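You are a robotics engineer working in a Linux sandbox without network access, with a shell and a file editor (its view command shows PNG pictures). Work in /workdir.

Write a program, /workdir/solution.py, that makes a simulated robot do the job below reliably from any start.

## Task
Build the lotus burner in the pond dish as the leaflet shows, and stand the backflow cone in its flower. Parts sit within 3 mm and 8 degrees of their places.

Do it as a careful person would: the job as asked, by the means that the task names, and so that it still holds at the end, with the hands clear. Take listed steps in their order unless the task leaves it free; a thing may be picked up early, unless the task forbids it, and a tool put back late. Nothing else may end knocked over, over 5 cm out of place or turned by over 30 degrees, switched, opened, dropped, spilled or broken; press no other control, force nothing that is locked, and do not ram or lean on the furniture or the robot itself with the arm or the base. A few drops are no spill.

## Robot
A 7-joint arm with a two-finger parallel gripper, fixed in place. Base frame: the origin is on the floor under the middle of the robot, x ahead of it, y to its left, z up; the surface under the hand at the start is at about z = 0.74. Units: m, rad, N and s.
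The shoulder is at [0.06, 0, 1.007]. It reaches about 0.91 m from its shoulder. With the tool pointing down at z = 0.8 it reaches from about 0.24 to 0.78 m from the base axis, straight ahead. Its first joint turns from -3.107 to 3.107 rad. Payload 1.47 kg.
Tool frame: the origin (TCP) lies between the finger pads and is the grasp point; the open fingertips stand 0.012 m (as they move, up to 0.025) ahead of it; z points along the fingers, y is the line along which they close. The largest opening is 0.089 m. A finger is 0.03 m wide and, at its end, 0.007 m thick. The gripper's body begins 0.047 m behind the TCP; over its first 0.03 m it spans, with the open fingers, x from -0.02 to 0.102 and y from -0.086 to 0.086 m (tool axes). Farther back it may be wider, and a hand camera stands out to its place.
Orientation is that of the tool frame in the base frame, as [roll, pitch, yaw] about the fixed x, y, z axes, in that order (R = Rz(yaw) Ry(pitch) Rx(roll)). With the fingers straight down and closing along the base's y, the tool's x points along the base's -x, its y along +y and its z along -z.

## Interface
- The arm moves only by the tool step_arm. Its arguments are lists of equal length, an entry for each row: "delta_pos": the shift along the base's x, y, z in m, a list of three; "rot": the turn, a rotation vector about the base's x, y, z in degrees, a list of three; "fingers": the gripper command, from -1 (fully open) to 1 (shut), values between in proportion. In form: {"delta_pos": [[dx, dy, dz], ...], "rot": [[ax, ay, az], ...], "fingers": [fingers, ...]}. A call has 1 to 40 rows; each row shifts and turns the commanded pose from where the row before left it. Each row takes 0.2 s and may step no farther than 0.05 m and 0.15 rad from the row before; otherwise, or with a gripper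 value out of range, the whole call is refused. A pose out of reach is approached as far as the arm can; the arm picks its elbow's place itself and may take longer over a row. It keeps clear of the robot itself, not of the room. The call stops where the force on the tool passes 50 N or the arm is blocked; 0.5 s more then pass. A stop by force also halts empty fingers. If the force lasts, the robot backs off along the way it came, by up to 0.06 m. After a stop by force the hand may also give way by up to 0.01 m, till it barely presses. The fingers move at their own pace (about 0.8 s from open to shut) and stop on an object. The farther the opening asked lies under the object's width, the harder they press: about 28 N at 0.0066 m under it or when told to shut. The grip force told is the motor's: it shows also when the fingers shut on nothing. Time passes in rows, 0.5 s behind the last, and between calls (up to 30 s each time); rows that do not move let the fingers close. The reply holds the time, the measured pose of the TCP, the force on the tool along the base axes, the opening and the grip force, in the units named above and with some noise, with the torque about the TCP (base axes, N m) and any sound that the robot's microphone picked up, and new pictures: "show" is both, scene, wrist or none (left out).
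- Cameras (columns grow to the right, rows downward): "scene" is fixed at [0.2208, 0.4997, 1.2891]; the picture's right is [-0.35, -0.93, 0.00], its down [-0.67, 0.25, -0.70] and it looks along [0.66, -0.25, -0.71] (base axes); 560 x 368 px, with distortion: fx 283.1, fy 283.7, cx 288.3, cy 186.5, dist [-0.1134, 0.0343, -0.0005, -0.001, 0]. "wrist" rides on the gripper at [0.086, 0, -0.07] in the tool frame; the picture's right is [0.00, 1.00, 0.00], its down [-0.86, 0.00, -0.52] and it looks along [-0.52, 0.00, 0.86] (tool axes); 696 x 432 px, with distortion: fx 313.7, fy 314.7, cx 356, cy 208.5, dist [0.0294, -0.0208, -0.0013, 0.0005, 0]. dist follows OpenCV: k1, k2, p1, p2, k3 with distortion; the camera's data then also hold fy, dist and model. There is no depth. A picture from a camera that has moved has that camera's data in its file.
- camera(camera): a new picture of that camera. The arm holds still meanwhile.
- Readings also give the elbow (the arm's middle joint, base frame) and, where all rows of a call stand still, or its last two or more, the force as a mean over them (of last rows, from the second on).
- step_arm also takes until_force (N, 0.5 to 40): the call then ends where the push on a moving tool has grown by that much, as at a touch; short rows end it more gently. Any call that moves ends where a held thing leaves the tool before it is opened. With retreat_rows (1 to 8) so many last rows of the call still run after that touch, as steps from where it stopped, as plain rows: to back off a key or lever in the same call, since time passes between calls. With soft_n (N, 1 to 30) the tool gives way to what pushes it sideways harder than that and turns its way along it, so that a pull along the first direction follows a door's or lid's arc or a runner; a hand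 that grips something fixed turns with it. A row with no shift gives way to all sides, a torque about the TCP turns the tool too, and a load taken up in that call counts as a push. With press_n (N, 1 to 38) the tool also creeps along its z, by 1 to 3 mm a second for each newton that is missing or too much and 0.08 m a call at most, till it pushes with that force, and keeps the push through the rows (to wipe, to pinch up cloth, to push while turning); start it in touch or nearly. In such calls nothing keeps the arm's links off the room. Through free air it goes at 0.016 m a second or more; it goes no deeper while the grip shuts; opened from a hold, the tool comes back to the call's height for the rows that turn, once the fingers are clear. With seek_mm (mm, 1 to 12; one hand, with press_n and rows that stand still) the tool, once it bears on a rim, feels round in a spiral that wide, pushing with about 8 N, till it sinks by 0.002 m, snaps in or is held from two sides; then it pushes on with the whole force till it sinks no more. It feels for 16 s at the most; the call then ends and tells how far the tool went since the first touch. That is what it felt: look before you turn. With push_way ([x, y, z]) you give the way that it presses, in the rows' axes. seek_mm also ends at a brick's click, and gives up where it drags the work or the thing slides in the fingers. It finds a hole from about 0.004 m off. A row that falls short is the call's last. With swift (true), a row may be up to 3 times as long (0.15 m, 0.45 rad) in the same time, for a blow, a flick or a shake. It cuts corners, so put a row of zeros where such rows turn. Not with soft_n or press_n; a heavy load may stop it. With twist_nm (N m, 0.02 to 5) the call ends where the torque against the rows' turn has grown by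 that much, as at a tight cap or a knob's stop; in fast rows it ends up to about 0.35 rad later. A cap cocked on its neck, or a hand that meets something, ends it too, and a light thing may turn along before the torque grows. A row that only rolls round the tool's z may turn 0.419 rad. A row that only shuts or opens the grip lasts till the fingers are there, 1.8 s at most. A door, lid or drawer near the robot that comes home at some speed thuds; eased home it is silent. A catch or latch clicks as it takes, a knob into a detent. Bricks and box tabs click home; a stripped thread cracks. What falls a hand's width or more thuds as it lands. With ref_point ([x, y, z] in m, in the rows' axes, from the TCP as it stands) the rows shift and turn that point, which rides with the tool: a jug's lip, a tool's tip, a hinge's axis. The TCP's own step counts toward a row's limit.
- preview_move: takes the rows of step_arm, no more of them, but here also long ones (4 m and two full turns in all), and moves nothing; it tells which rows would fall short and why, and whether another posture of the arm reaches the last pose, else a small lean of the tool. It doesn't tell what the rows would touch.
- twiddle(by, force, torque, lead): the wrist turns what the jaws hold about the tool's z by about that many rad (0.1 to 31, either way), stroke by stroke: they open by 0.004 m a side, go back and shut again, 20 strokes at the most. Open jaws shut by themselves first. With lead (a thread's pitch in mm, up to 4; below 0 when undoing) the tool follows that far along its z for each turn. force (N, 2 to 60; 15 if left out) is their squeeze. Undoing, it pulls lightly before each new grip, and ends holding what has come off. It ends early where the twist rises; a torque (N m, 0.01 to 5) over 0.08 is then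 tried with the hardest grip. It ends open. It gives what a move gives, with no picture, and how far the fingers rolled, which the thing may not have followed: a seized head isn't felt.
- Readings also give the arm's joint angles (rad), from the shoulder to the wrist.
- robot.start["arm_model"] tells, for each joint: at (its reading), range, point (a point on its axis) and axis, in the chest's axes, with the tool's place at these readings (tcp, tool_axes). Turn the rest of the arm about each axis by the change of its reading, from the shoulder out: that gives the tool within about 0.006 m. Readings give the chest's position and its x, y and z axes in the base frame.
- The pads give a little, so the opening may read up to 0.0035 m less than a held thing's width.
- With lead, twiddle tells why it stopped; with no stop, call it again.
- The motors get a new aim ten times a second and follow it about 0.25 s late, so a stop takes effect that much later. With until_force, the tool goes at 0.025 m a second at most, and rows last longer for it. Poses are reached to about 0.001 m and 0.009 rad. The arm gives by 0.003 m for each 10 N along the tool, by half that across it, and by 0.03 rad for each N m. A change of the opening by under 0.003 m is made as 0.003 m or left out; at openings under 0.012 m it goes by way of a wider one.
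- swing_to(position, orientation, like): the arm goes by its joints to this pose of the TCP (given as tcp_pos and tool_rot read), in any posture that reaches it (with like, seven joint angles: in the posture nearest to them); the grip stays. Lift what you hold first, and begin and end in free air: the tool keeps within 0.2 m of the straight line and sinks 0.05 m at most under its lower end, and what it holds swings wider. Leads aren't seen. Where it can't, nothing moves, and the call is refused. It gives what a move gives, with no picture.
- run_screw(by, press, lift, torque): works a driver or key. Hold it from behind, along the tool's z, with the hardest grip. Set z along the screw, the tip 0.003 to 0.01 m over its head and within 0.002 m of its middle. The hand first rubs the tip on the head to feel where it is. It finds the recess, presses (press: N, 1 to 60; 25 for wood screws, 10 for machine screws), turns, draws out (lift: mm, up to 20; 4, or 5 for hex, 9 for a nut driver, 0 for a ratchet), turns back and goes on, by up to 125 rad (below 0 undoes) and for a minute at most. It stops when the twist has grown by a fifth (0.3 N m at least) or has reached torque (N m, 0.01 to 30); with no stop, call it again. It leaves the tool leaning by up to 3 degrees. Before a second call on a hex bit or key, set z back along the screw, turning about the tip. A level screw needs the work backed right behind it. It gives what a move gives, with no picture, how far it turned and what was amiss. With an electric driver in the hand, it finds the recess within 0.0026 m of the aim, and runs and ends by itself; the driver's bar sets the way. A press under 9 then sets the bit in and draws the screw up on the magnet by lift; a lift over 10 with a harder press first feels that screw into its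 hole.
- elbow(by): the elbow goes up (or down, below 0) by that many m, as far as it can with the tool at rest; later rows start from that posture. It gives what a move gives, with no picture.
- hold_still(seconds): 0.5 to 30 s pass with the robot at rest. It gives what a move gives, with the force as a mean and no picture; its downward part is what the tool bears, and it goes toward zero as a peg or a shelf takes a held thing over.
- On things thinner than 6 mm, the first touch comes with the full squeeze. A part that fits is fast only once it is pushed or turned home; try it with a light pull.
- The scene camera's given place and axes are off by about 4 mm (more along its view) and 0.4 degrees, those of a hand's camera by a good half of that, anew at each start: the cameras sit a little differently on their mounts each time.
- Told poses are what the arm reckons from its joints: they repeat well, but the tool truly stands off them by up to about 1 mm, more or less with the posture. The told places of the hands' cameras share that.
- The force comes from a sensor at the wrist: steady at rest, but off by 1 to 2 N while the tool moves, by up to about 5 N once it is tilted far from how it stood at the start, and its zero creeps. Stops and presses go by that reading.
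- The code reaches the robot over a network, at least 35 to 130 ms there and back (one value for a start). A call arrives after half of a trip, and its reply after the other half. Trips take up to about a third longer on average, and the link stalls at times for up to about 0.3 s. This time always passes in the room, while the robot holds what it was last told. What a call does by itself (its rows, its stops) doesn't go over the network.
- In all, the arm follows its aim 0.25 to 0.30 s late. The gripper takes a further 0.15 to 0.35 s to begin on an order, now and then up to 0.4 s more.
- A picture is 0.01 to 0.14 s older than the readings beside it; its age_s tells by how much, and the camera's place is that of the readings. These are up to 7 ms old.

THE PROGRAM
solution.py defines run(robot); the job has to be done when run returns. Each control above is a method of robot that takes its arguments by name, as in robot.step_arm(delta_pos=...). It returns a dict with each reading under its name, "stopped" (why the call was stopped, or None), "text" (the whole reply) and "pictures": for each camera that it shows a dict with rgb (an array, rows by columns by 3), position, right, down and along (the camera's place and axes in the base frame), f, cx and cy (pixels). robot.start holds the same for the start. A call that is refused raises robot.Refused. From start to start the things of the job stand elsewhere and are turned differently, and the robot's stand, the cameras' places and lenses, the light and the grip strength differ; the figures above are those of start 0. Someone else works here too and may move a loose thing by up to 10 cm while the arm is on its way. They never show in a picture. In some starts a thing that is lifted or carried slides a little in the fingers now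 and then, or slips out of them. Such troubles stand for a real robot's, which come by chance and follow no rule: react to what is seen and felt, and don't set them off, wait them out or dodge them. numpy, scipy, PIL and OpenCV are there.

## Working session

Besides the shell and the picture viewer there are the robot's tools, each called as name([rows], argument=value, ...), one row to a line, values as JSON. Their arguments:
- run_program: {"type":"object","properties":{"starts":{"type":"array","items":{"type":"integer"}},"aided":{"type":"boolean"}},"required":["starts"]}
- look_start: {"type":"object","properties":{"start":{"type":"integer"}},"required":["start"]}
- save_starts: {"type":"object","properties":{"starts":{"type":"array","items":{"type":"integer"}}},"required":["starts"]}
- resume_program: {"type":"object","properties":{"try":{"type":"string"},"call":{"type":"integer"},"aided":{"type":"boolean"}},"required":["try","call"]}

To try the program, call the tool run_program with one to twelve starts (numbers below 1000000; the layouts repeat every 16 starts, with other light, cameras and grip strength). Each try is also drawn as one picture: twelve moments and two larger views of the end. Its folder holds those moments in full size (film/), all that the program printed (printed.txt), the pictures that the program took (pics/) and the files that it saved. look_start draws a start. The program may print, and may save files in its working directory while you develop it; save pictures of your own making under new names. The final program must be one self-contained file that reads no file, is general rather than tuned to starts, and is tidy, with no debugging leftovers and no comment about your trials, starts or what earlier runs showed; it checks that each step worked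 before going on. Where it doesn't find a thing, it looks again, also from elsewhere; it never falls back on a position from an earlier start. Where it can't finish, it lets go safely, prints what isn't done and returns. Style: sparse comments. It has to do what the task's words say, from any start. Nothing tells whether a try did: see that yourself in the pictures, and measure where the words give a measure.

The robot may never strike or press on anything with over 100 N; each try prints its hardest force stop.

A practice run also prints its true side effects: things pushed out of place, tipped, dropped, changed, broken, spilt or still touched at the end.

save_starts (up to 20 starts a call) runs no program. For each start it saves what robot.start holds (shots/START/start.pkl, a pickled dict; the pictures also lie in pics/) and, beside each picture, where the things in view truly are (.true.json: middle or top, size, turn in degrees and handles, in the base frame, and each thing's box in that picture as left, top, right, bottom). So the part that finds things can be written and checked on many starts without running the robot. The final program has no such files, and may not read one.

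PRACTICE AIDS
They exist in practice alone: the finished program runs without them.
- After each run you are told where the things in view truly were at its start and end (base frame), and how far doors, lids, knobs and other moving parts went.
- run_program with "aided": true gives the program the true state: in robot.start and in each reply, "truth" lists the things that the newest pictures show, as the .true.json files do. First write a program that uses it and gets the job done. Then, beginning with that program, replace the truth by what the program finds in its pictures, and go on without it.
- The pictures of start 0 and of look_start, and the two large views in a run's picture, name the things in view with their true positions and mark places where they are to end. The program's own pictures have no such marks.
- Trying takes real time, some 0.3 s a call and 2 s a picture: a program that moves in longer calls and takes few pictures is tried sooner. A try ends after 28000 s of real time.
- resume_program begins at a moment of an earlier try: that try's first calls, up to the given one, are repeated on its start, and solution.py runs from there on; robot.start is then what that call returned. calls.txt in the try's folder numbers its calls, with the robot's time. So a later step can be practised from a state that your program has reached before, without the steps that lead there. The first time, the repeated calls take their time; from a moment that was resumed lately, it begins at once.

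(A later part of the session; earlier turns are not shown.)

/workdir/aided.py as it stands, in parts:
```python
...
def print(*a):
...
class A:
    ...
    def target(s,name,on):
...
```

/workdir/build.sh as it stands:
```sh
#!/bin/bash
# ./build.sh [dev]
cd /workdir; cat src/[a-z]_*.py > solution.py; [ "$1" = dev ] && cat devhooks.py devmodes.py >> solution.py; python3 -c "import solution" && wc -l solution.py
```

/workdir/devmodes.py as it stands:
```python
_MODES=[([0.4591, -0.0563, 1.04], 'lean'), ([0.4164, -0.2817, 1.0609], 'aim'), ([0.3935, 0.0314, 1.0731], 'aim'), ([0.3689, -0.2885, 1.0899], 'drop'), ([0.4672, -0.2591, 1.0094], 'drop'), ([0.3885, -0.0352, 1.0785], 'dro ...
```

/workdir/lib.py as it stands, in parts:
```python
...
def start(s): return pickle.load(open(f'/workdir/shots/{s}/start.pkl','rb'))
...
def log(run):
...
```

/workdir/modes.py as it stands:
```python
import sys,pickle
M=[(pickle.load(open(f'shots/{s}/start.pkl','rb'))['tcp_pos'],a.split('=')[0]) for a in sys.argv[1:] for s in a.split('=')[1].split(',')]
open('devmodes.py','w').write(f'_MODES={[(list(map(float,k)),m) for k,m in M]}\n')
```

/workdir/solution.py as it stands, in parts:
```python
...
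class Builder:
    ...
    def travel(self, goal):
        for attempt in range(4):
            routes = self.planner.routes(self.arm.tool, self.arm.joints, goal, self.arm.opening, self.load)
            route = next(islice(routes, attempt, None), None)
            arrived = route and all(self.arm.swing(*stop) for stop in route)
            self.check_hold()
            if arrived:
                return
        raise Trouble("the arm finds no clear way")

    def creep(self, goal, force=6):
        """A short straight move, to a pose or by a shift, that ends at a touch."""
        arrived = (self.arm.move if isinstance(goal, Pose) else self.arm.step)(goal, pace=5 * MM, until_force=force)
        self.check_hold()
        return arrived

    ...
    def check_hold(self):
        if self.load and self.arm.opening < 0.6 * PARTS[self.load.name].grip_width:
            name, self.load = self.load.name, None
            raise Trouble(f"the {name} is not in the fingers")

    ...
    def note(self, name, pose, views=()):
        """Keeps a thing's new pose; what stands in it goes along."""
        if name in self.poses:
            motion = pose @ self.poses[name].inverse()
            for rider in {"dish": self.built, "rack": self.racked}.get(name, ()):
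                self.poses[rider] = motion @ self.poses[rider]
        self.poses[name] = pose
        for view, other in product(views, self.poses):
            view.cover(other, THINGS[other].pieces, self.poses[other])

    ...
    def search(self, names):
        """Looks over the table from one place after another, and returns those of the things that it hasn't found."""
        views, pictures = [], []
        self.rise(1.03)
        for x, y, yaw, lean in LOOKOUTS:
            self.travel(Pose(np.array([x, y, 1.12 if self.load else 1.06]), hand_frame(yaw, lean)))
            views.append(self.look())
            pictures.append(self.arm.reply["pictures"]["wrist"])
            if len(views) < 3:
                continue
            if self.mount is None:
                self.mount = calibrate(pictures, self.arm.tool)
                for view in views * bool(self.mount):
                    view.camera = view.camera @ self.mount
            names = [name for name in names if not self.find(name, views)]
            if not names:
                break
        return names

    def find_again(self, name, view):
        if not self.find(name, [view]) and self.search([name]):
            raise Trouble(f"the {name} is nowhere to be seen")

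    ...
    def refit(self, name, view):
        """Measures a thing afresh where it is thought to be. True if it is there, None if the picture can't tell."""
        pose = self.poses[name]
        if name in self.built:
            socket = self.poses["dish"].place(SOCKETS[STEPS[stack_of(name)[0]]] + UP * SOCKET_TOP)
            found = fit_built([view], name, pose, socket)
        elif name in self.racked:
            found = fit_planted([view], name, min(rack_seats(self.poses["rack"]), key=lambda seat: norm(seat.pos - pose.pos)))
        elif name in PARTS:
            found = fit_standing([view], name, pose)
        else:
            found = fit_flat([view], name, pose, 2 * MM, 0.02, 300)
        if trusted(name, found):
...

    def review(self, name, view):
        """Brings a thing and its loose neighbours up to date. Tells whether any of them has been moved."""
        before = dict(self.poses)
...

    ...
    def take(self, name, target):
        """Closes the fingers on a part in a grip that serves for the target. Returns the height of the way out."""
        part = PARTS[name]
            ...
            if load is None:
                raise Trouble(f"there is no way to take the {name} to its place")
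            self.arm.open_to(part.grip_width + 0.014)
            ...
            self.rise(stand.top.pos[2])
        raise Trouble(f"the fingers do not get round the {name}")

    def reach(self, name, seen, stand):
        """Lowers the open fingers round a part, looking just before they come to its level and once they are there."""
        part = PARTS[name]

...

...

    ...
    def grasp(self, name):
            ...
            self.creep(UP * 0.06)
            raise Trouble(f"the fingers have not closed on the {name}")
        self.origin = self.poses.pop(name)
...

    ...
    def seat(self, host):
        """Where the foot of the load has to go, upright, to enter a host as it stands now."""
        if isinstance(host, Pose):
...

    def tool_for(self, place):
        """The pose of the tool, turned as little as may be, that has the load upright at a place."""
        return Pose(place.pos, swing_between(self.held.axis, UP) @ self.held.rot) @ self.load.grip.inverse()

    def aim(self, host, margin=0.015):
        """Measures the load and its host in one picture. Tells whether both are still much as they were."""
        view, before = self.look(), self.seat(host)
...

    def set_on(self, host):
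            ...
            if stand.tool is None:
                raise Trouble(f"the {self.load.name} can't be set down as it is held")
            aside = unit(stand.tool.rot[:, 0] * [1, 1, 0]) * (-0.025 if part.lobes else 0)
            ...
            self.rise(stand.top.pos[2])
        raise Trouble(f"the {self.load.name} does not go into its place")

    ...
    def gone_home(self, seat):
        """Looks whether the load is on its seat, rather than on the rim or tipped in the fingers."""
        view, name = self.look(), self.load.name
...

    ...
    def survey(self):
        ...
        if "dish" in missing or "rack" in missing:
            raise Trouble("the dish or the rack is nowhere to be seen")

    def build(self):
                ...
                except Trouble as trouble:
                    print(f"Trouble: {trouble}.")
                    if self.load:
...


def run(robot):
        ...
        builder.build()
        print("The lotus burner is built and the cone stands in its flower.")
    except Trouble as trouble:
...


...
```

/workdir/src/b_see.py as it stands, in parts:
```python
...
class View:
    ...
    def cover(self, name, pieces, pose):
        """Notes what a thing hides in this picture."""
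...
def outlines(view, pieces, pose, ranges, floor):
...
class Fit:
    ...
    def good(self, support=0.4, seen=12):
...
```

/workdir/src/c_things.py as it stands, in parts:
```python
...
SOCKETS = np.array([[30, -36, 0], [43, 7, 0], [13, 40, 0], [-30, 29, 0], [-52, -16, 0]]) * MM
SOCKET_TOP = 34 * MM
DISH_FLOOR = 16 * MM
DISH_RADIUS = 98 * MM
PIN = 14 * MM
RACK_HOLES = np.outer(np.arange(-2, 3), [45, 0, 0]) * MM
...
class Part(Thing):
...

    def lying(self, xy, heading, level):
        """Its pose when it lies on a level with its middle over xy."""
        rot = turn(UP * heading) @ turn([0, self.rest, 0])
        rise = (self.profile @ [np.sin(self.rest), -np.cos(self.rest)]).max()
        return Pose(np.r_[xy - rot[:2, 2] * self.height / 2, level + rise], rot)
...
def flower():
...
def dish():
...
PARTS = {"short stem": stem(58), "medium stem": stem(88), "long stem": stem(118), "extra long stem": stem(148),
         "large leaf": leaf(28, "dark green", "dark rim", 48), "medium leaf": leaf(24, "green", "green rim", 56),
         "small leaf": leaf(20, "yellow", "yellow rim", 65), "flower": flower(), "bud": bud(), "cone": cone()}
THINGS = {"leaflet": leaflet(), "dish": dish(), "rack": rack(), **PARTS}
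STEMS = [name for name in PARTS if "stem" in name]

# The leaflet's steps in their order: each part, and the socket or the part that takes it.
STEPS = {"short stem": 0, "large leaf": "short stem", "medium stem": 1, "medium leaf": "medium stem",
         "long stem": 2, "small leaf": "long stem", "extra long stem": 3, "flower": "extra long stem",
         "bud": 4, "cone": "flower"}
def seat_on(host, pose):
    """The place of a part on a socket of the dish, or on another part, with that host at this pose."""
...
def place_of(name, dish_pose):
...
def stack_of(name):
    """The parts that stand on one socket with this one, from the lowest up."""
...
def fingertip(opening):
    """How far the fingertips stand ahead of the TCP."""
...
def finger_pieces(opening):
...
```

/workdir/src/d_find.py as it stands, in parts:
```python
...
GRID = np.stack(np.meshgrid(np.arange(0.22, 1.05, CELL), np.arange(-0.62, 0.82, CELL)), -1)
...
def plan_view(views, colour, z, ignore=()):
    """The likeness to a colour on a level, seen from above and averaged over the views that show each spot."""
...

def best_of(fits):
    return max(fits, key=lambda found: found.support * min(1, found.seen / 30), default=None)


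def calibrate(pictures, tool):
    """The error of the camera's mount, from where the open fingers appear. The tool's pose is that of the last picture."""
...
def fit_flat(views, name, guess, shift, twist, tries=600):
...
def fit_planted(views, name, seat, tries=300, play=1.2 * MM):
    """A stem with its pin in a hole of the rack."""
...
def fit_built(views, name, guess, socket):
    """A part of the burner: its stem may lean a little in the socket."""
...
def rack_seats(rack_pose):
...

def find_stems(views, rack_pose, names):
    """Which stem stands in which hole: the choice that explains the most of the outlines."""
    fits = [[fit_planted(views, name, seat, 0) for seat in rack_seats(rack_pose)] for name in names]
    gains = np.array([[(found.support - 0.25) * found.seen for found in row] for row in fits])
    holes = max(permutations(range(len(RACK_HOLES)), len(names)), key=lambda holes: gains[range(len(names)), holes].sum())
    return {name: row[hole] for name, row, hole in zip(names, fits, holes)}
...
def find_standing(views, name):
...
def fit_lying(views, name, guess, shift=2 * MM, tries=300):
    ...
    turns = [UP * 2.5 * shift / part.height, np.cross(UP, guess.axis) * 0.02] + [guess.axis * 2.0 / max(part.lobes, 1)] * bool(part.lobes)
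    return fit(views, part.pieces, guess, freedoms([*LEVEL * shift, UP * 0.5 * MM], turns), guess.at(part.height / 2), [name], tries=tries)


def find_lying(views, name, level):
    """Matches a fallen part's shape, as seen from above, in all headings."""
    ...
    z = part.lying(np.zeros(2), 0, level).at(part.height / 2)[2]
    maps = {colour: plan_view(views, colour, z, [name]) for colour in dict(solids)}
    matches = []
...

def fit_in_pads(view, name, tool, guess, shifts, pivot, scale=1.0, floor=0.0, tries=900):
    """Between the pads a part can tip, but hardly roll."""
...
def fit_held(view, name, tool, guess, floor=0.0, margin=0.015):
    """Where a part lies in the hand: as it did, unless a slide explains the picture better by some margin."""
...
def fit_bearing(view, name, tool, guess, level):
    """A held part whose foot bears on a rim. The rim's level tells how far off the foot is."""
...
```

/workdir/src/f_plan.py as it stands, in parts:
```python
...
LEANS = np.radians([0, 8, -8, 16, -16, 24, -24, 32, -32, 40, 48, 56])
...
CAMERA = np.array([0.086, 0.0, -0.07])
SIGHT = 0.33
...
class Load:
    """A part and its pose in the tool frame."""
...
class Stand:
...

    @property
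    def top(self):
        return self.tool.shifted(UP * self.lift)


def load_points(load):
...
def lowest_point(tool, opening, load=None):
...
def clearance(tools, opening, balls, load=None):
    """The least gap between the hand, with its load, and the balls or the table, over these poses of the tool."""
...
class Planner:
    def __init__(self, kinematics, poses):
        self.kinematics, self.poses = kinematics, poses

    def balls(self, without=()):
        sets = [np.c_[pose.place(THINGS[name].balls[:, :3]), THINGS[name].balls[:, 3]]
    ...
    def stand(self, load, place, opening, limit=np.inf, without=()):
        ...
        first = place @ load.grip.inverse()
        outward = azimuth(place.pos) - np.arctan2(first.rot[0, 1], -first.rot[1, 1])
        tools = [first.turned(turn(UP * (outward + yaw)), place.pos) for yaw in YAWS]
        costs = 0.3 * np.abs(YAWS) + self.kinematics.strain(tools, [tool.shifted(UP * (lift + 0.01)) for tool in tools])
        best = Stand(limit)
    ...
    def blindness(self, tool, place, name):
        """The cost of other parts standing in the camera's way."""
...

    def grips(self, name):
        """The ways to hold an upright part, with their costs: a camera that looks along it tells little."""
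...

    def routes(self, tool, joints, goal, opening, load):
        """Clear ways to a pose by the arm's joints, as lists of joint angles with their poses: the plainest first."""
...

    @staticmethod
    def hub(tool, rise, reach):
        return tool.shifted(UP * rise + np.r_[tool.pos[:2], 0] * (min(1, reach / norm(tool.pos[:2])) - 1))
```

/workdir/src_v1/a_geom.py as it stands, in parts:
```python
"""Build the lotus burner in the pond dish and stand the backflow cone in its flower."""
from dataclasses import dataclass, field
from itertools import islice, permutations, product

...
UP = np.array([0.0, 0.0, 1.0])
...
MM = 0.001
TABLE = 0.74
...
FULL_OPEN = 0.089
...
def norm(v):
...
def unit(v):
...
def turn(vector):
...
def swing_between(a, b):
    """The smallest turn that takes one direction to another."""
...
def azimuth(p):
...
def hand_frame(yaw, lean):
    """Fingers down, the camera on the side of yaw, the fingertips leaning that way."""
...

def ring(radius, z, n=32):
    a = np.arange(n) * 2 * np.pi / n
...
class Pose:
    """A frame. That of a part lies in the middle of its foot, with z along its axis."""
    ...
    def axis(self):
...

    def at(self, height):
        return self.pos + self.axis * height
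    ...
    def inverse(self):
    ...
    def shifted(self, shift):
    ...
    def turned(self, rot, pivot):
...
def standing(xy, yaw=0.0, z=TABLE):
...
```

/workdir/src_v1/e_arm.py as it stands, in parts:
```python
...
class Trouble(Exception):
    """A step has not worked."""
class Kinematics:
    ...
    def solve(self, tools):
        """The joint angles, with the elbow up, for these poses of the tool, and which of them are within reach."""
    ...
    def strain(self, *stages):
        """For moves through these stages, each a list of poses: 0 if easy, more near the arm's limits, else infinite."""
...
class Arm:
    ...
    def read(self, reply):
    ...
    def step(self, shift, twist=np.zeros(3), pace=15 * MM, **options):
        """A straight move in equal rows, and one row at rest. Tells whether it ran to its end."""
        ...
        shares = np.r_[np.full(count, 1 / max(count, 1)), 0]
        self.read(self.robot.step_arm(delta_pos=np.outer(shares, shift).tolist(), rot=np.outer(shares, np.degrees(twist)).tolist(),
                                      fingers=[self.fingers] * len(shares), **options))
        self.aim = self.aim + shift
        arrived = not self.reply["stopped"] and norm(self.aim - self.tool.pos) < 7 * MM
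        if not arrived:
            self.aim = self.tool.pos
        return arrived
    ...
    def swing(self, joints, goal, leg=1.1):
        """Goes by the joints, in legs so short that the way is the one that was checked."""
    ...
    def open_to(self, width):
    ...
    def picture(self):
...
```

```bash
cd /workdir && export OMP_NUM_THREADS=1 OPENBLAS_NUM_THREADS=1; cp -r src src_v2; python3 - <<'E'
def sub(p,a,b):
    s=open(p).read(); assert s.count(a)==1,(p,a,s.count(a)); open(p,'w').write(s.replace(a,b))
sub('src/a_geom.py','from dataclasses','from collections import Counter\nfrom dataclasses')
sub('src/a_geom.py','import islice, permutations, product','import combinations_with_replacement, islice, permutations, product')
sub('src/a_geom.py','''    def at(self, height):''','''    @property
    def fallen(self):
        return self.tilt > 0.4

    def at(self, height):''')
p='src/c_things.py'
sub(p,'''    def lying(self, xy, heading, level):
        """Its pose when it lies on a level with its middle over xy."""
        rot = turn(UP * heading) @ turn([0, self.rest, 0])
''','''    def lying(self, xy, heading, level):
        """Its pose when it lies on a level with its middle over xy."""
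        rot = tipped(heading, self.rest)
''')
sub('src/a_geom.py','''def ring(''','''def tipped(heading, tilt):
    return turn(UP * heading) @ turn([0, tilt, 0])


def ring(''')
sub(p,'''STEMS = [name for name in PARTS if "stem" in name]
''','''STEMS = [name for name in PARTS if "stem" in name]
PINNED = [*STEMS, "bud"]
''')
p='src/d_find.py'
sub(p,'''def best_of(fits):
    return max(fits, key=lambda found: found.support * min(1, found.seen / 30), default=None)
''','''def merit(found):
    return found.support * min(1, found.seen / 30) if found else 0.0


def best_of(fits):
    return max(fits, key=merit, default=None)
''')
sub(p,'''def find_stems(views, rack_pose, names):
    """Which stem stands in which hole: the choice that explains the most of the outlines."""
    fits = [[fit_planted(views, name, seat, 0) for seat in rack_seats(rack_pose)] for name in names]
    gains = np.array([[(found.support - 0.25) * found.seen for found in row] for row in fits])
    holes = max(permutations(range(len(RACK_HOLES)), len(names))''','''def find_planted(views, seats, names):
    """Which part stands in which hole: the choice that explains the most of the outlines."""
    fits = [[fit_planted(views, name, seat, 0) for seat in seats] for name in names]
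    gains = np.array([[(found.support - 0.25) * found.seen for found in row] for row in fits])
    holes = max(permutations(range(len(seats)), len(names))''')
sub(p,'''def fit_in_pads(''','''def find_loose(views, name, dish_pose):
    """A part that stands or lies on the table, or lies in the dish."""
    upright = find_standing(views, name)
    if merit(upright) > 0.72:
        return upright
    fits = [find_lying(views, name, TABLE), find_lying(views, name, TABLE + DISH_FLOOR, dish_pose.pos[:2], DISH_RADIUS)]
    return best_of(fits) if merit(best_of(fits)) > merit(upright) + 0.08 else upright


def fit_in_pads(''')
sub(p,'def find_lying(views, name, level):','def find_lying(views, name, level, centre=0.0, radius=np.inf):')
sub(p,'''    maps = {colour: plan_view(views, colour, z, [name]) for colour in dict(solids)}''','''    maps = {colour: plan_view(views, colour, z, [name, "dish"] if level > TABLE else [name]) * (norm(GRID - centre) < radius)
            for colour in dict(solids)}''')
sub(p,'''guess.at(part.height / 2), [name], tries=tries)''','''guess.at(part.height / 2), [name, "dish"], tries=tries)''')

p='src/e_arm.py'
sub(p,'''        self.read(self.robot.step_arm(delta_pos=np.outer(shares, shift).tolist(), rot=np.outer(shares, np.degrees(twist)).tolist(),
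                                      fingers=[self.fingers] * len(shares), **options))
''','''        try:
            self.read(self.robot.step_arm(delta_pos=np.outer(shares, shift).tolist(), rot=np.outer(shares, np.degrees(twist)).tolist(),
                                          fingers=[self.fingers] * len(shares), **options))
        except self.robot.Refused as refusal:
            raise Trouble(f"a move is refused ({refusal})") from None
''')

p='src/f_plan.py'
sub(p,'''YAWS = ''','''STEEP_LEANS = np.radians(np.arange(-66, 83, 6))
CORNER_SPOTS = np.array([(0, 10), (6, 6), (-6, 6), (9, 2), (-9, 2), (-12, 2)]) * MM
YAWS = ''')
sub(p,'''        self.kinematics, self.poses = kinematics, poses
''','''        self.kinematics, self.poses = kinematics, poses
        self.ground = []
''')
sub(p,'''        outward = azimuth(place.pos) - np.arctan2(first.rot[0, 1], -first.rot[1, 1])
        tools = [first.turned(turn(UP * (outward + yaw)), place.pos) for yaw in YAWS]
        costs = 0.3 * np.abs(YAWS) + self''','''        if place.fallen:
            tools, costs = [first, first.turned(turn(place.axis * np.pi), place.pos)], 0
        else:
            outward = azimuth(place.pos) - np.arctan2(first.rot[0, 1], -first.rot[1, 1])
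            tools, costs = [first.turned(turn(UP * (outward + yaw)), place.pos) for yaw in YAWS], 0.3 * np.abs(YAWS)
        costs = costs + self''')
s=open(p).read(); a=s.index('    def grips(self'); b=s.index('    def routes(self')
s=s[:a]+'''    @staticmethod
    def grips(name, fallen):
        """The ways to hold a part, with their costs: a camera that looks along it tells little."""
        part = PARTS[name]
        leans, spots = (STEEP_LEANS, CORNER_SPOTS) if fallen else (LEANS, part.pad_spots)
        for lean, (k, (across, back)) in product(leans, enumerate(spots)):
            if not fallen or abs(abs(lean) - part.rest) < 1:
                rot = hand_frame(0.0, lean)
                tool = Pose(UP * part.grip_height - rot @ [across, 0, fingertip(part.grip_width) - back], rot)
                yield (1.5 * k if fallen else 0.25 * k + 8 * max(0, lean - 0.3)) + 1.5 * abs(lean), Load(name, tool.inverse())

    def transfer(self, name, target, limit=np.inf):
        """A grip that serves both for taking a part and for setting it: its cost, the load and the stand for taking it."""
        part, pose, best = PARTS[name], self.poses[name], (limit, None, None)
        source = standing(pose.at(part.grip_height), z=pose.pos[2])
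        if pose.fallen:
            source = Pose(pose.pos, tipped(np.arctan2(pose.axis[1], pose.axis[0]), pose.tilt))
        for cost, load in sorted(self.grips(name, pose.fallen), key=lambda grip: grip[0]):
            if cost >= best[0]:
                break
            take = self.stand(load, source, part.grip_width + 0.014, best[0] - cost)
            if take.tool:
                cost += take.cost + self.stand(load, target, part.grip_width + 0.005, best[0] - cost - take.cost).cost
                if cost < best[0]:
                    best = cost, load, take
        return best

    def free_holes(self, without=()):
        others = [pose for name, pose in self.poses.items() if name in PARTS and name not in without]
        return [seat for seat in rack_seats(self.poses["rack"]) if all(norm(seat.pos - pose.pos) > 0.02 for pose in others)]

    def clearings(self, name):
        """The freest spots of the table, of those where things have stood and midway between them."""
        balls = self.balls([name])[::5, :2]
        spots = [standing((a + b) / 2) for a, b in combinations_with_replacement(self.ground, 2)]
        return sorted(spots, key=lambda spot: 0.2 * abs(norm(spot.pos[:2]) - 0.6) - min(0.15, norm(balls - spot.pos[:2]).min()))[:4]

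    def stopovers(self, name):
        return self.free_holes([name]) if name in PINNED else self.clearings(name)

    def first_move(self, name, target):
        """A part and a spot to stand it on first, if that makes the way of this one to its target much easier."""
        source = self.poses[name]
        best = self.transfer(name, target)[0] - 2, None, None
        if source.fallen:
            for spot in self.stopovers(name):
                cost, load, _ = self.transfer(name, spot, best[0])
                if load:
                    best = cost, name, spot
        elif name in STEMS:
            neighbours = [other for other in STEMS if other in self.poses and 0 < norm(self.poses[other].pos - source.pos) < 0.06]
            for other, seat in product(neighbours, self.free_holes()):
                if best[0] > 4 and norm(seat.pos - source.pos) > 0.06:
                    after = Planner(self.kinematics, {**self.poses, other: seat})
                    cost = after.transfer(name, target)[0] + 0.3 * self.transfer(other, seat)[0]
                    if cost < best[0]:
                        best = cost, other, seat
        return best[1:]

    def viewpoints(self, aim, distance, slants, cost):
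        """Poses of the tool from which the camera looks at a point, in the order of a cost of the tool's pose and the line of sight."""
        balls, tools, costs = self.balls(), [], []
        for heading, slant, facing in product(np.radians(np.arange(-180, 180, 20)), slants, (1, -1)):
            sight = turn(UP * heading) @ [np.sin(slant), 0, -np.cos(slant)]
            rot = hand_frame(heading + np.pi * (facing < 0), SIGHT + facing * slant)
            tool = Pose(aim - distance * sight - rot @ CAMERA, rot)
            if lowest_point(tool, FULL_OPEN) > aim[2] + 0.4 * distance and clearance([tool], FULL_OPEN, balls) > 0.04:
                tools.append(tool)
                costs.append(cost(tool, sight))
        costs = costs + self.kinematics.strain(tools) if tools else []
        return [tools[k] for k in np.argsort(costs) if costs[k] < np.inf]

'''+s[b:]
open(p,'w').write(s)
E
cat > src/g_job.py <<'E'


# The job

LOOKOUTS = [(0.52, 0.38, 0.3, 0.65), (0.55, 0.05, 0.0, 0.65), (0.52, -0.25, -0.3, 0.65), (0.6, 0.25, 0.3, 0.95),
            (0.42, 0.42, 0.8, 0.45), (0.5, 0.1, 0.1, 0.1), (0.45, -0.2, -0.5, 0.15), (0.6, -0.15, -0.2, 0.95)]
FLAT_FINDERS = {"leaflet": find_leaflet, "dish": find_dish, "rack": find_rack}
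SUPPORT = {"leaflet": 0.5, "dish": 0.42, "rack": 0.18, "flower": 0.3, "bud": 0.35}
RETRY_SHIFTS = np.r_[np.zeros((3, 3)), ring(1.6, 0, 5), ring(3.2, 0, 7)] * MM
TRIES = 6


def trusted(name, found):
    return found is not None and found.good(SUPPORT.get(name, 0.42), 10 if name in PARTS else 35)


class Builder:
    def __init__(self, robot):
        self.arm = Arm(robot)
        self.poses, self.built, self.racked = {}, [], []
        self.planner = Planner(self.arm.kinematics, self.poses)
        self.load = self.mount = None

    @property
    def held(self):
        return self.arm.tool @ self.load.grip

    # Moving

    def travel(self, goal):
        for attempt in range(4):
            routes = self.planner.routes(self.arm.tool, self.arm.joints, goal, self.arm.opening, self.load)
            route = next(islice(routes, attempt, None), None)
            arrived = route and all(self.arm.swing(*stop) for stop in route)
            self.check_hold()
            if arrived:
                return
        raise Trouble("the arm finds no clear way")

    def creep(self, goal, force=6):
        """A short straight move, to a pose or by a shift, that ends at a touch."""
        arrived = (self.arm.move if isinstance(goal, Pose) else self.arm.step)(goal, pace=5 * MM, until_force=force)
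        self.check_hold()
        return arrived

    def rise(self, height):
        self.arm.step(UP * max(0, height - self.arm.aim[2]))
        self.check_hold()

    def check_hold(self):
        if self.load and self.arm.opening < 0.6 * PARTS[self.load.name].grip_width:
            name, self.load = self.load.name, None
            raise Trouble(f"the {name} is not in the fingers")

    # Looking

    def look(self):
        view = View(self.arm.picture(), self.mount)
        self.check_hold()
        view.cover("hand", finger_pieces(self.arm.opening), self.arm.tool)
        if self.load:
            view.cover(self.load.name, PARTS[self.load.name].pieces, self.held)
        for name, pose in self.poses.items():
            view.cover(name, THINGS[name].pieces, pose)
        return view

    def note(self, name, pose, views=()):
        """Keeps a thing's new pose; what stands in it goes along."""
        if name in self.poses:
            motion = pose @ self.poses[name].inverse()
            for rider in {"dish": self.built, "rack": self.racked}.get(name, ()):
                self.poses[rider] = motion @ self.poses[rider]
        self.poses[name] = pose
        for view, other in product(views, self.poses):
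            view.cover(other, THINGS[other].pieces, self.poses[other])

    def forget(self, name):
        self.poses.pop(name, None)
        for names in (self.racked, self.built):
            if name in names:
                names.remove(name)

    def find(self, name, views):
        found = FLAT_FINDERS[name](views) if name in FLAT_FINDERS else find_loose(views, name, self.poses.get("dish"))
        if trusted(name, found):
            self.note(name, found.pose, views)
        return trusted(name, found)

    def search(self, names):
        """Looks over the table from one place after another, and returns those of the things that it hasn't found."""
        views, pictures = [], []
        self.rise(1.03)
        for x, y, yaw, lean in LOOKOUTS:
            self.travel(Pose(np.array([x, y, 1.12 if self.load else 1.06]), hand_frame(yaw, lean)))
            views.append(self.look())
            pictures.append(self.arm.reply["pictures"]["wrist"])
            if len(views) < 3:
                continue
            if self.mount is None and self.arm.opening > FULL_OPEN - 0.003:
                self.mount = calibrate(pictures, self.arm.tool)
                for view in views * bool(self.mount):
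                    view.camera = view.camera @ self.mount
            names = [name for name in names if not self.find(name, views)]
            if not names:
                break
        return names

    def find_again(self, name, view):
        if not self.find(name, [view]) and self.search([name]):
            raise Trouble(f"the {name} is nowhere to be seen")

    def search_rack(self, names):
        """Looks at the rack from the side, where the stems can be told by their lengths."""
        rack, views = self.poses["rack"], []
        for tool in self.planner.viewpoints(rack.at(0.06), 0.3, (0.6, 0.8), lambda _, sight: -3 * abs(sight @ rack.rot[:, 1]))[:2]:
            self.travel(tool)
            views.append(self.look())
            if self.refit("rack", views[-1]) is False:
                self.find_again("rack", views[-1])
        for name, found in find_planted(views, self.planner.free_holes(), names).items():
            if found.good(0.22, 8):
                self.racked.append(name)
                self.note(name, found.pose)

    def search_place(self, name):
        """Looks from the side whether a part is in its place in the burner."""
        place = place_of(name, self.poses["dish"])
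        aim = place.at(0.7 * PARTS[name].height)
        for tool in self.planner.viewpoints(aim, 0.25, (0.4, 0.7), lambda tool, _: self.planner.blindness(tool, place, name))[:4:3]:
            self.travel(tool)
            view = self.look()
            self.review("dish", view)
            self.built.append(name)
            self.note(name, place_of(name, self.poses["dish"]))
            if self.refit(name, view):
                return
            self.forget(name)

    def locate(self, name):
        self.rise(1.0)
        self.search_place(name)
        if name not in self.poses and name in PINNED:
            self.search_rack([name] + [other for other in STEMS if other != name and other not in self.poses])
        if name not in self.poses and self.search([name]):
            raise Trouble(f"the {name} is nowhere to be seen")

    def refit(self, name, view):
        """Measures a thing afresh where it is thought to be. True if it is there, None if the picture can't tell."""
        pose = self.poses[name]
        if name in self.built:
            socket = self.poses["dish"].place(SOCKETS[STEPS[stack_of(name)[0]]] + UP * SOCKET_TOP)
            found = fit_built([view], name, pose, socket)
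        elif name in self.racked:
            found = fit_planted([view], name, self.nearest_hole(pose))
        elif name in PARTS:
            found = (fit_lying if pose.fallen else fit_standing)([view], name, pose)
        else:
            found = fit_flat([view], name, pose, 2 * MM, 0.02, 300)
        set_in = name in self.built or name in self.racked
        if found.good(0.33, 10) if set_in else trusted(name, found):
            self.note(name, found.pose, [view])
            return True
        if set_in:
            return False if found.seen > 25 and found.support < 0.13 else None
        return False if found.seen >= (10 if name in PARTS else 35) else None

    def nearest_hole(self, pose):
        return min(rack_seats(self.poses["rack"]), key=lambda seat: norm(seat.pos - pose.pos))

    def review(self, name, view):
        """Brings a thing and its loose neighbours up to date. Tells whether any of them has been moved."""
        before = dict(self.poses)
        base = "rack" if name in self.racked else "dish" if name in self.built else name
        loose = [other for other in before if other not in (*self.built, *self.racked, "leaflet", base)]
        for other in loose:
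            if norm(before[other].pos - before[name].pos) < 0.16 and self.refit(other, view) is False:
                self.find(other, [view])
        if self.refit(base, view) is False:
            self.find_again(base, view)
            return True
        if name != base and self.refit(name, view) is False:
            self.forget(name)
            raise Trouble(f"the {name} is no longer where it stood")
        return max(norm(self.poses[other].pos - pose.pos) for other, pose in before.items()) > 7 * MM

    # Taking

    def take(self, name, target):
        """Closes the fingers on a part in a grip that serves for the target. Returns the height of the way out."""
        for _ in range(5):
            seen = self.poses[name]
            _, load, stand = self.planner.transfer(name, target)
            if load is None:
                raise Trouble(f"there is no way to take the {name} to its place")
            self.arm.open_to(PARTS[name].grip_width + 0.014)
            self.travel(stand.top)
            if not self.review(name, self.look()) and self.reach(name, seen, stand):
                self.grasp(name)
                return stand.top.pos[2]
            self.rise(stand.top.pos[2])
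        raise Trouble(f"the fingers do not get round the {name}")

    def reach(self, name, seen, stand):
        """Lowers the open fingers round a part, looking just before they come to its level and once they are there."""
        part = PARTS[name]

        def goal():
            return stand.tool.shifted((self.poses[name].at(part.grip_height) - seen.at(part.grip_height)) * [1, 1, 0])

        top = seen.place(part.balls[:, :3])[:, 2].max() + part.balls[:, 3].max()
        for height in (min(stand.lift, top + 6 * MM - lowest_point(stand.tool, self.arm.opening)), 0):
            if not self.creep(goal().shifted(UP * height)) and self.arm.tool.pos[2] > goal().pos[2] + 1.5 * MM:
                return False
            view = self.look()
            if name in self.racked and self.refit("rack", view) is False or self.refit(name, view) is False:
                return False
        off = (goal().pos - self.arm.aim) * [1, 1, 0]
        return norm(off) < 0.7 * MM or self.creep(off)

    def grasp(self, name):
        part, grip = PARTS[name], self.arm.tool.inverse() @ self.poses[name]
        self.forget(name)
        self.arm.open_to(0)
        if abs(self.arm.opening - part.grip_width) > 4.5 * MM:
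            self.arm.open_to(max(self.arm.opening, part.grip_width) + 0.008)
            self.creep(UP * 0.06)
            raise Trouble(f"the fingers have not closed on the {name}")
        point = grip.at(part.grip_height)
        grip = grip.turned(swing_between(grip.axis, unit(grip.axis * [1, 0, 1])), point)
        self.load = Load(name, grip.shifted(point * [0, -1, 0]))

    def lift(self, height):
        self.creep(UP * 0.018, 10)
        self.rise(height)

    # Setting down

    def seat(self, host):
        """Where the foot of the load has to go, upright, to enter a host as it stands now."""
        if isinstance(host, Pose):
            return self.nearest_hole(host) if self.load.name in PINNED else host
        if host in PARTS:
            mouth = seat_on(host, self.poses[host]).at(PARTS[self.load.name].sinks)
            return standing(mouth, z=place_of(self.load.name, self.poses["dish"]).pos[2])
        return seat_on(host, self.poses["dish"])

    def tool_for(self, place):
        """The pose of the tool, turned as little as may be, that has the load upright at a place."""
        return Pose(place.pos, swing_between(self.held.axis, UP) @ self.held.rot) @ self.load.grip.inverse()

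    def note_load(self, view, found):
        if found.good(0.22, 10):
            self.load.grip = self.arm.tool.inverse() @ found.pose
            view.cover(self.load.name, PARTS[self.load.name].pieces, found.pose)
        return found.good(0.22, 10)

    def aim(self, host, margin=0.015):
        """Measures the load and its host in one picture. Tells whether both are still much as they were."""
        view, before = self.look(), self.seat(host)
        self.note_load(view, fit_held(view, self.load.name, self.arm.tool, self.held, margin=margin))
        if isinstance(host, Pose):
            moved = self.load.name in PINNED and self.review("rack", view)
        else:
            moved = self.review(host if host in PARTS else "dish", view)
        return not moved and norm(self.seat(host).pos - before.pos) < 0.012 and self.held.tilt < 0.12

    def set_on(self, host):
        """Carries the load to a socket, a part or a spot, and lowers it home. Returns the height of the way out."""
        part = PARTS[self.load.name]
        for _ in range(4):
            stand = self.planner.stand(self.load, self.seat(host), part.grip_width + 0.005)
            if stand.tool is None:
                raise Trouble(f"the {self.load.name} can't be set down as it is held")
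            aside = unit(stand.tool.rot[:, 0] * [1, 1, 0]) * (-0.025 if part.lobes else 0)
            self.travel(stand.top.shifted(aside))
            if self.aim(host) and self.creep(self.tool_for(self.seat(host)).shifted(UP * stand.lift)) and self.insert(host):
                return stand.top.pos[2]
            self.rise(stand.top.pos[2])
        raise Trouble(f"the {self.load.name} does not go into its place")

    def insert(self, host):
        part = PARTS[self.load.name]
        above = UP * (part.sinks + 6 * MM)
        if not self.creep(self.tool_for(self.seat(host)).shifted(above)):
            return False
        for attempt, shift in enumerate(RETRY_SHIFTS):
            if not self.aim(host, 0.06 if attempt else 0.015):
                return False
            home = self.tool_for(self.seat(host)).shifted(shift)
            self.creep(home.shifted(above))
            self.arm.step(-above - UP * 3 * MM, pace=2 * MM, until_force=part.push)
            if self.gone_home(self.seat(host)):
                return True
            self.creep(UP * (home.pos + above - self.arm.aim)[2], 10)
        return False

    def gone_home(self, seat):
        """Looks whether the load is on its seat, rather than on the rim or tipped in the fingers."""
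        view, name = self.look(), self.load.name
        part, short = PARTS[name], self.held.pos[2] - seat.pos[2]
        if short > 2.8 * MM:
            rim = part.sinks if seat.pos[2] > TABLE else 0.0
            if abs(short - rim) < 5 * MM:
                self.note_load(view, fit_bearing(view, name, self.arm.tool, self.held, seat.pos[2] + rim - 0.5 * MM))
            return False
        if name == "cone":
            return True
        floor = seat.pos[2] + PIN - 2 * MM if name in PINNED else 0.0
        seen = self.note_load(view, fit_held(view, name, self.arm.tool, self.held, floor, 0.06))
        return seen and self.held.tilt < 0.13 and norm((self.held.at(PIN) - seat.at(PIN)) * [0.7, 0.7, 1]) < 4 * MM

    def let_go(self, place, height):
        """Centres the load on its place, opens the fingers and draws them up and away."""
        name, upright = self.load.name, self.tool_for(place)
        if name not in PINNED and norm((place.pos - self.held.pos)[:2]) > 0.8 * MM:
            self.creep(Pose(np.r_[upright.pos[:2], self.arm.aim[2]], upright.rot), 3)
        self.note(name, upright @ self.load.grip)
        self.release(height)

    def release(self, height):
        self.load = None
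        self.arm.open_to(self.arm.opening + 0.006)
        self.creep(UP * 0.022, 5)
        self.rise(height)

    def park(self, spot):
        name, height = self.load.name, self.set_on(spot)
        self.let_go(self.seat(spot), height)
        self.racked += [name] * (name in PINNED)

    def put_down(self):
        """Frees the hand: stands the load on a free spot or, failing that, lowers it to the table as it is held."""
        name, opening = self.load.name, self.arm.opening + 0.005
        self.rise(1.03)
        try:
            self.park(min(self.planner.stopovers(name), key=lambda spot: self.planner.stand(self.load, spot, opening).cost))
        except Trouble:
            if self.load:
                spot = self.planner.clearings(name)[0].at(0.25)
                self.rise(1.03)
                self.travel(Pose(spot, hand_frame(azimuth(spot), 0.0)))
                self.creep(UP * (TABLE - lowest_point(self.arm.tool, opening, self.load) - 0.005), 4)
                self.release(1.0)

    # The steps

    def survey(self):
        self.rise(1.08)
        pos = np.array([0.45, np.clip(self.arm.tool.pos[1], -0.2, 0.2), 1.08])
        self.travel(Pose(pos, hand_frame(azimuth(pos), 0.0)))
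        missing = self.search([name for name in THINGS if name not in STEMS])
        if "dish" in missing or "rack" in missing:
            raise Trouble("the dish or the rack is nowhere to be seen")
        self.planner.ground = [pose.pos[:2] for pose in self.poses.values()]
        self.search_rack(STEMS)

    def add(self, name):
        if name not in self.poses:
            self.locate(name)
        if name in self.built:
            return
        other, spot = self.planner.first_move(name, place_of(name, self.poses["dish"]))
        if other:
            self.lift(self.take(other, spot))
            self.park(spot)
        self.lift(self.take(name, place_of(name, self.poses["dish"])))
        height = self.set_on(STEPS[name])
        self.let_go(place_of(name, self.poses["dish"]), height)
        self.built.append(name)
        if not self.refit(name, self.look()):
            self.forget(name)

    def inspect(self):
        """Looks down on the burner and centres what leans. Tells whether all was in order."""
        for tool in self.planner.viewpoints(self.poses["dish"].at(0.1), 0.3, (0.05, 0.25), lambda _, sight: 10 * sight[2])[:1]:
            self.travel(tool)
        view = self.look()
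        self.review("dish", view)
        tops = [name for name in STEPS if name not in STEMS]
        for name in tops:
            if self.refit(name, view) is False:
                self.forget(name)
        if len(self.built) < len(STEPS):
            return False
        offsets = {name: self.poses[name].at(0.02) - place_of(name, self.poses["dish"]).at(0.02) for name in tops}
        leaning = [name for name in tops if name != "cone" and norm(offsets[name][:2]) > 2.2 * MM]
        for name in leaning:
            self.straighten(name)
        return not leaning

    def straighten(self, name):
        height = self.take(name, place_of(name, self.poses["dish"]))
        self.let_go(place_of(name, self.poses["dish"]), height)
        self.built.append(name)
        for other in stack_of(name):
            pose = self.poses[other]
            self.note(other, Pose(place_of(other, self.poses["dish"]).pos, swing_between(pose.axis, UP) @ pose.rot))

    def build(self):
        self.survey()
        tries = Counter()
        while True:
            name = next((name for name in STEPS if name not in self.built), None)
            tries[name] += 1
            if tries[name] > TRIES:
                raise Trouble(f"the {name} can't be put in its place" if name else "a stem still leans")
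            try:
                if name:
                    self.add(name)
                elif self.inspect():
                    return
            except Trouble as trouble:
                print(f"Trouble: {trouble}.")
                if self.load:
                    self.put_down()
                elif name:
                    self.forget(name)


def run(robot):
    builder = Builder(robot)
    try:
        builder.build()
        print("The lotus burner is built and the cone stands in its flower.")
    except Trouble as trouble:
        print(f"Not done: {trouble}. Not in place: {', '.join(name for name in STEPS if name not in builder.built) or 'nothing'}.")
E
cat > e_rec.py <<'E'
"""offline: can fallen parts be recovered?"""
from pv import *
import lib
from multiprocessing import Pool
kin=Kinematics(lib.start(100))
def one(k):
    rng=np.random.default_rng(k); name=list(PARTS)[k%10]; run=f'017_start{101+k//10%7}'; L=pickle.load(open(f'runs/{run}/log.pkl','rb'))
    e=[e for e in L if e['held']==name and name not in e['racked']][-1]; P={n:Pose(*v) for n,v in e['poses'].items()}; pl=Planner(kin,P); pl.ground=[Pose(*v).pos[:2] for v in L[5]['poses'].values()]
    B=pl.balls()
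    while True:
        xy=rng.uniform([.38,-.35],[.8,.55]); p=PARTS[name].lying(xy,rng.uniform(0,6.3),TABLE)
        if .4<norm(xy)<.8 and min(norm(B[:,:2]-p.at(h)[:2]).min() for h in np.linspace(0,PARTS[name].height,5))>.04: break
    P[name]=p; t=time.process_time(); tg=place_of(name,P['dish']); c0,l0,_=pl.transfer(name,tg); o,spot=pl.first_move(name,tg); c,l,st=pl.transfer(name,spot) if o else (c0,l0,_)
    lean=lambda l:f'{np.degrees(np.arctan2(*(l.grip.axis*[1,1,-1])[[0,2]])):.0f}' if l else '-'
    route=None
    if l:
        s2=pl.stand(l,spot or tg,PARTS[name].grip_width+.005); del P[name]; route=next(pl.routes(st.top,kin.solve([st.top])[0][0],s2.top,PARTS[name].grip_width,l),None)
    return name,f"{'park' if o else 'dir' if l else 'NONE'}{lean(l)}/{c:.0f}"+('' if route or not l else ' NOROUTE'),time.process_time()-t
with Pool(2) as p: R=p.map(one,range(int(sys.argv[1])))
for n in PARTS: print(n.ljust(16),' '.join(r[1] for r in R if r[0]==n),f'max {max(r[2] for r in R if r[0]==n):.0f}s')
E
./build.sh; time python3 e_rec.py 100
```

```text
1488 solution.py
short stem       dir-36/18 NONE-/inf dir-36/18 dir60/18 dir60/18 dir60/18 dir60/18 dir-54/19 NONE-/inf dir60/19 max 3s
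medium stem      dir-66/18 park78/16 dir-54/17 park78/13 dir78/15 dir78/16 park78/14 park78/15 park78/14 park78/14 max 4s
long stem        dir78/15 NONE-/inf dir78/15 park78/13 park78/14 park78/13 park78/13 dir78/15 dir78/14 dir78/15 max 4s
extra long stem  dir78/14 dir78/13 NONE-/inf dir78/14 NONE-/inf dir78/14 dir78/14 dir78/14 dir78/13 dir78/15 max 4s
large leaf       dir60/3 dir-42/2 dir72/5 dir12/1 dir-48/2 dir36/1 dir18/1 dir-6/1 dir24/1 dir-36/1 max 2s
medium leaf      dir-54/1 dir18/2 dir-54/2 dir60/2 dir72/13 dir18/2 dir18/2 dir18/2 dir-60/2 dir66/4 max 6s
small leaf       dir-60/3 dir54/3 dir30/5 dir66/2 dir72/5 dir72/3 dir-66/3 dir-60/3 dir54/3 dir-60/3 max 2s
flower           dir48/2 dir48/3 dir48/3 dir-66/3 dir48/3 dir-66/3 dir-66/3 dir-60/3 dir66/2 dir-66/3 max 1s
bud              park78/7 dir42/8 park78/9 dir48/8 dir78/8 dir78/8 dir42/9 park78/8 dir42/8 park78/8 max 7s
cone             park-36/21 park-36/22 NONE-/inf park-42/25 park-36/22 park-42/24 park-42/24 park-36/22 NONE-/inf park-42/25 max 6s
real	2m13.417s
user	4m21.987s
sys	0m1.305s
```

```bash
cd /workdir && ls && wc -l src/*.py devhooks.py modes.py devmodes.py build.sh
```

```text
aided.py
base.py
build.sh
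bundle.py
c1.py
dev.py
devhooks.py
devmodes.py
e1.py
e2.py
e3.py
e_close.py
e_find.py
e_held.py
e_home.py
e_lie.py
e_plan.py
e_rec.py
e_rep.py
e_seq.py
e_slide.py
fing.py
grid.py
lib.py
mkheld.py
modes.py
mont.py
old_geom.py
pics
pv.py
rect.py
rep.py
runs
score.py
shots
solution.py
src
src_v1
src_v2
start0
sups.py
t1.py
t2.py
t3.py
t4.py
t5.py
t6.py
tmp
vheld.py
  112 src/a_geom.py
  261 src/b_see.py
  175 src/c_things.py
  208 src/d_find.py
  110 src/e_arm.py
  196 src/f_plan.py
  426 src/g_job.py
  106 devhooks.py
    3 modes.py
    1 devmodes.py
    3 build.sh
 1601 total
```

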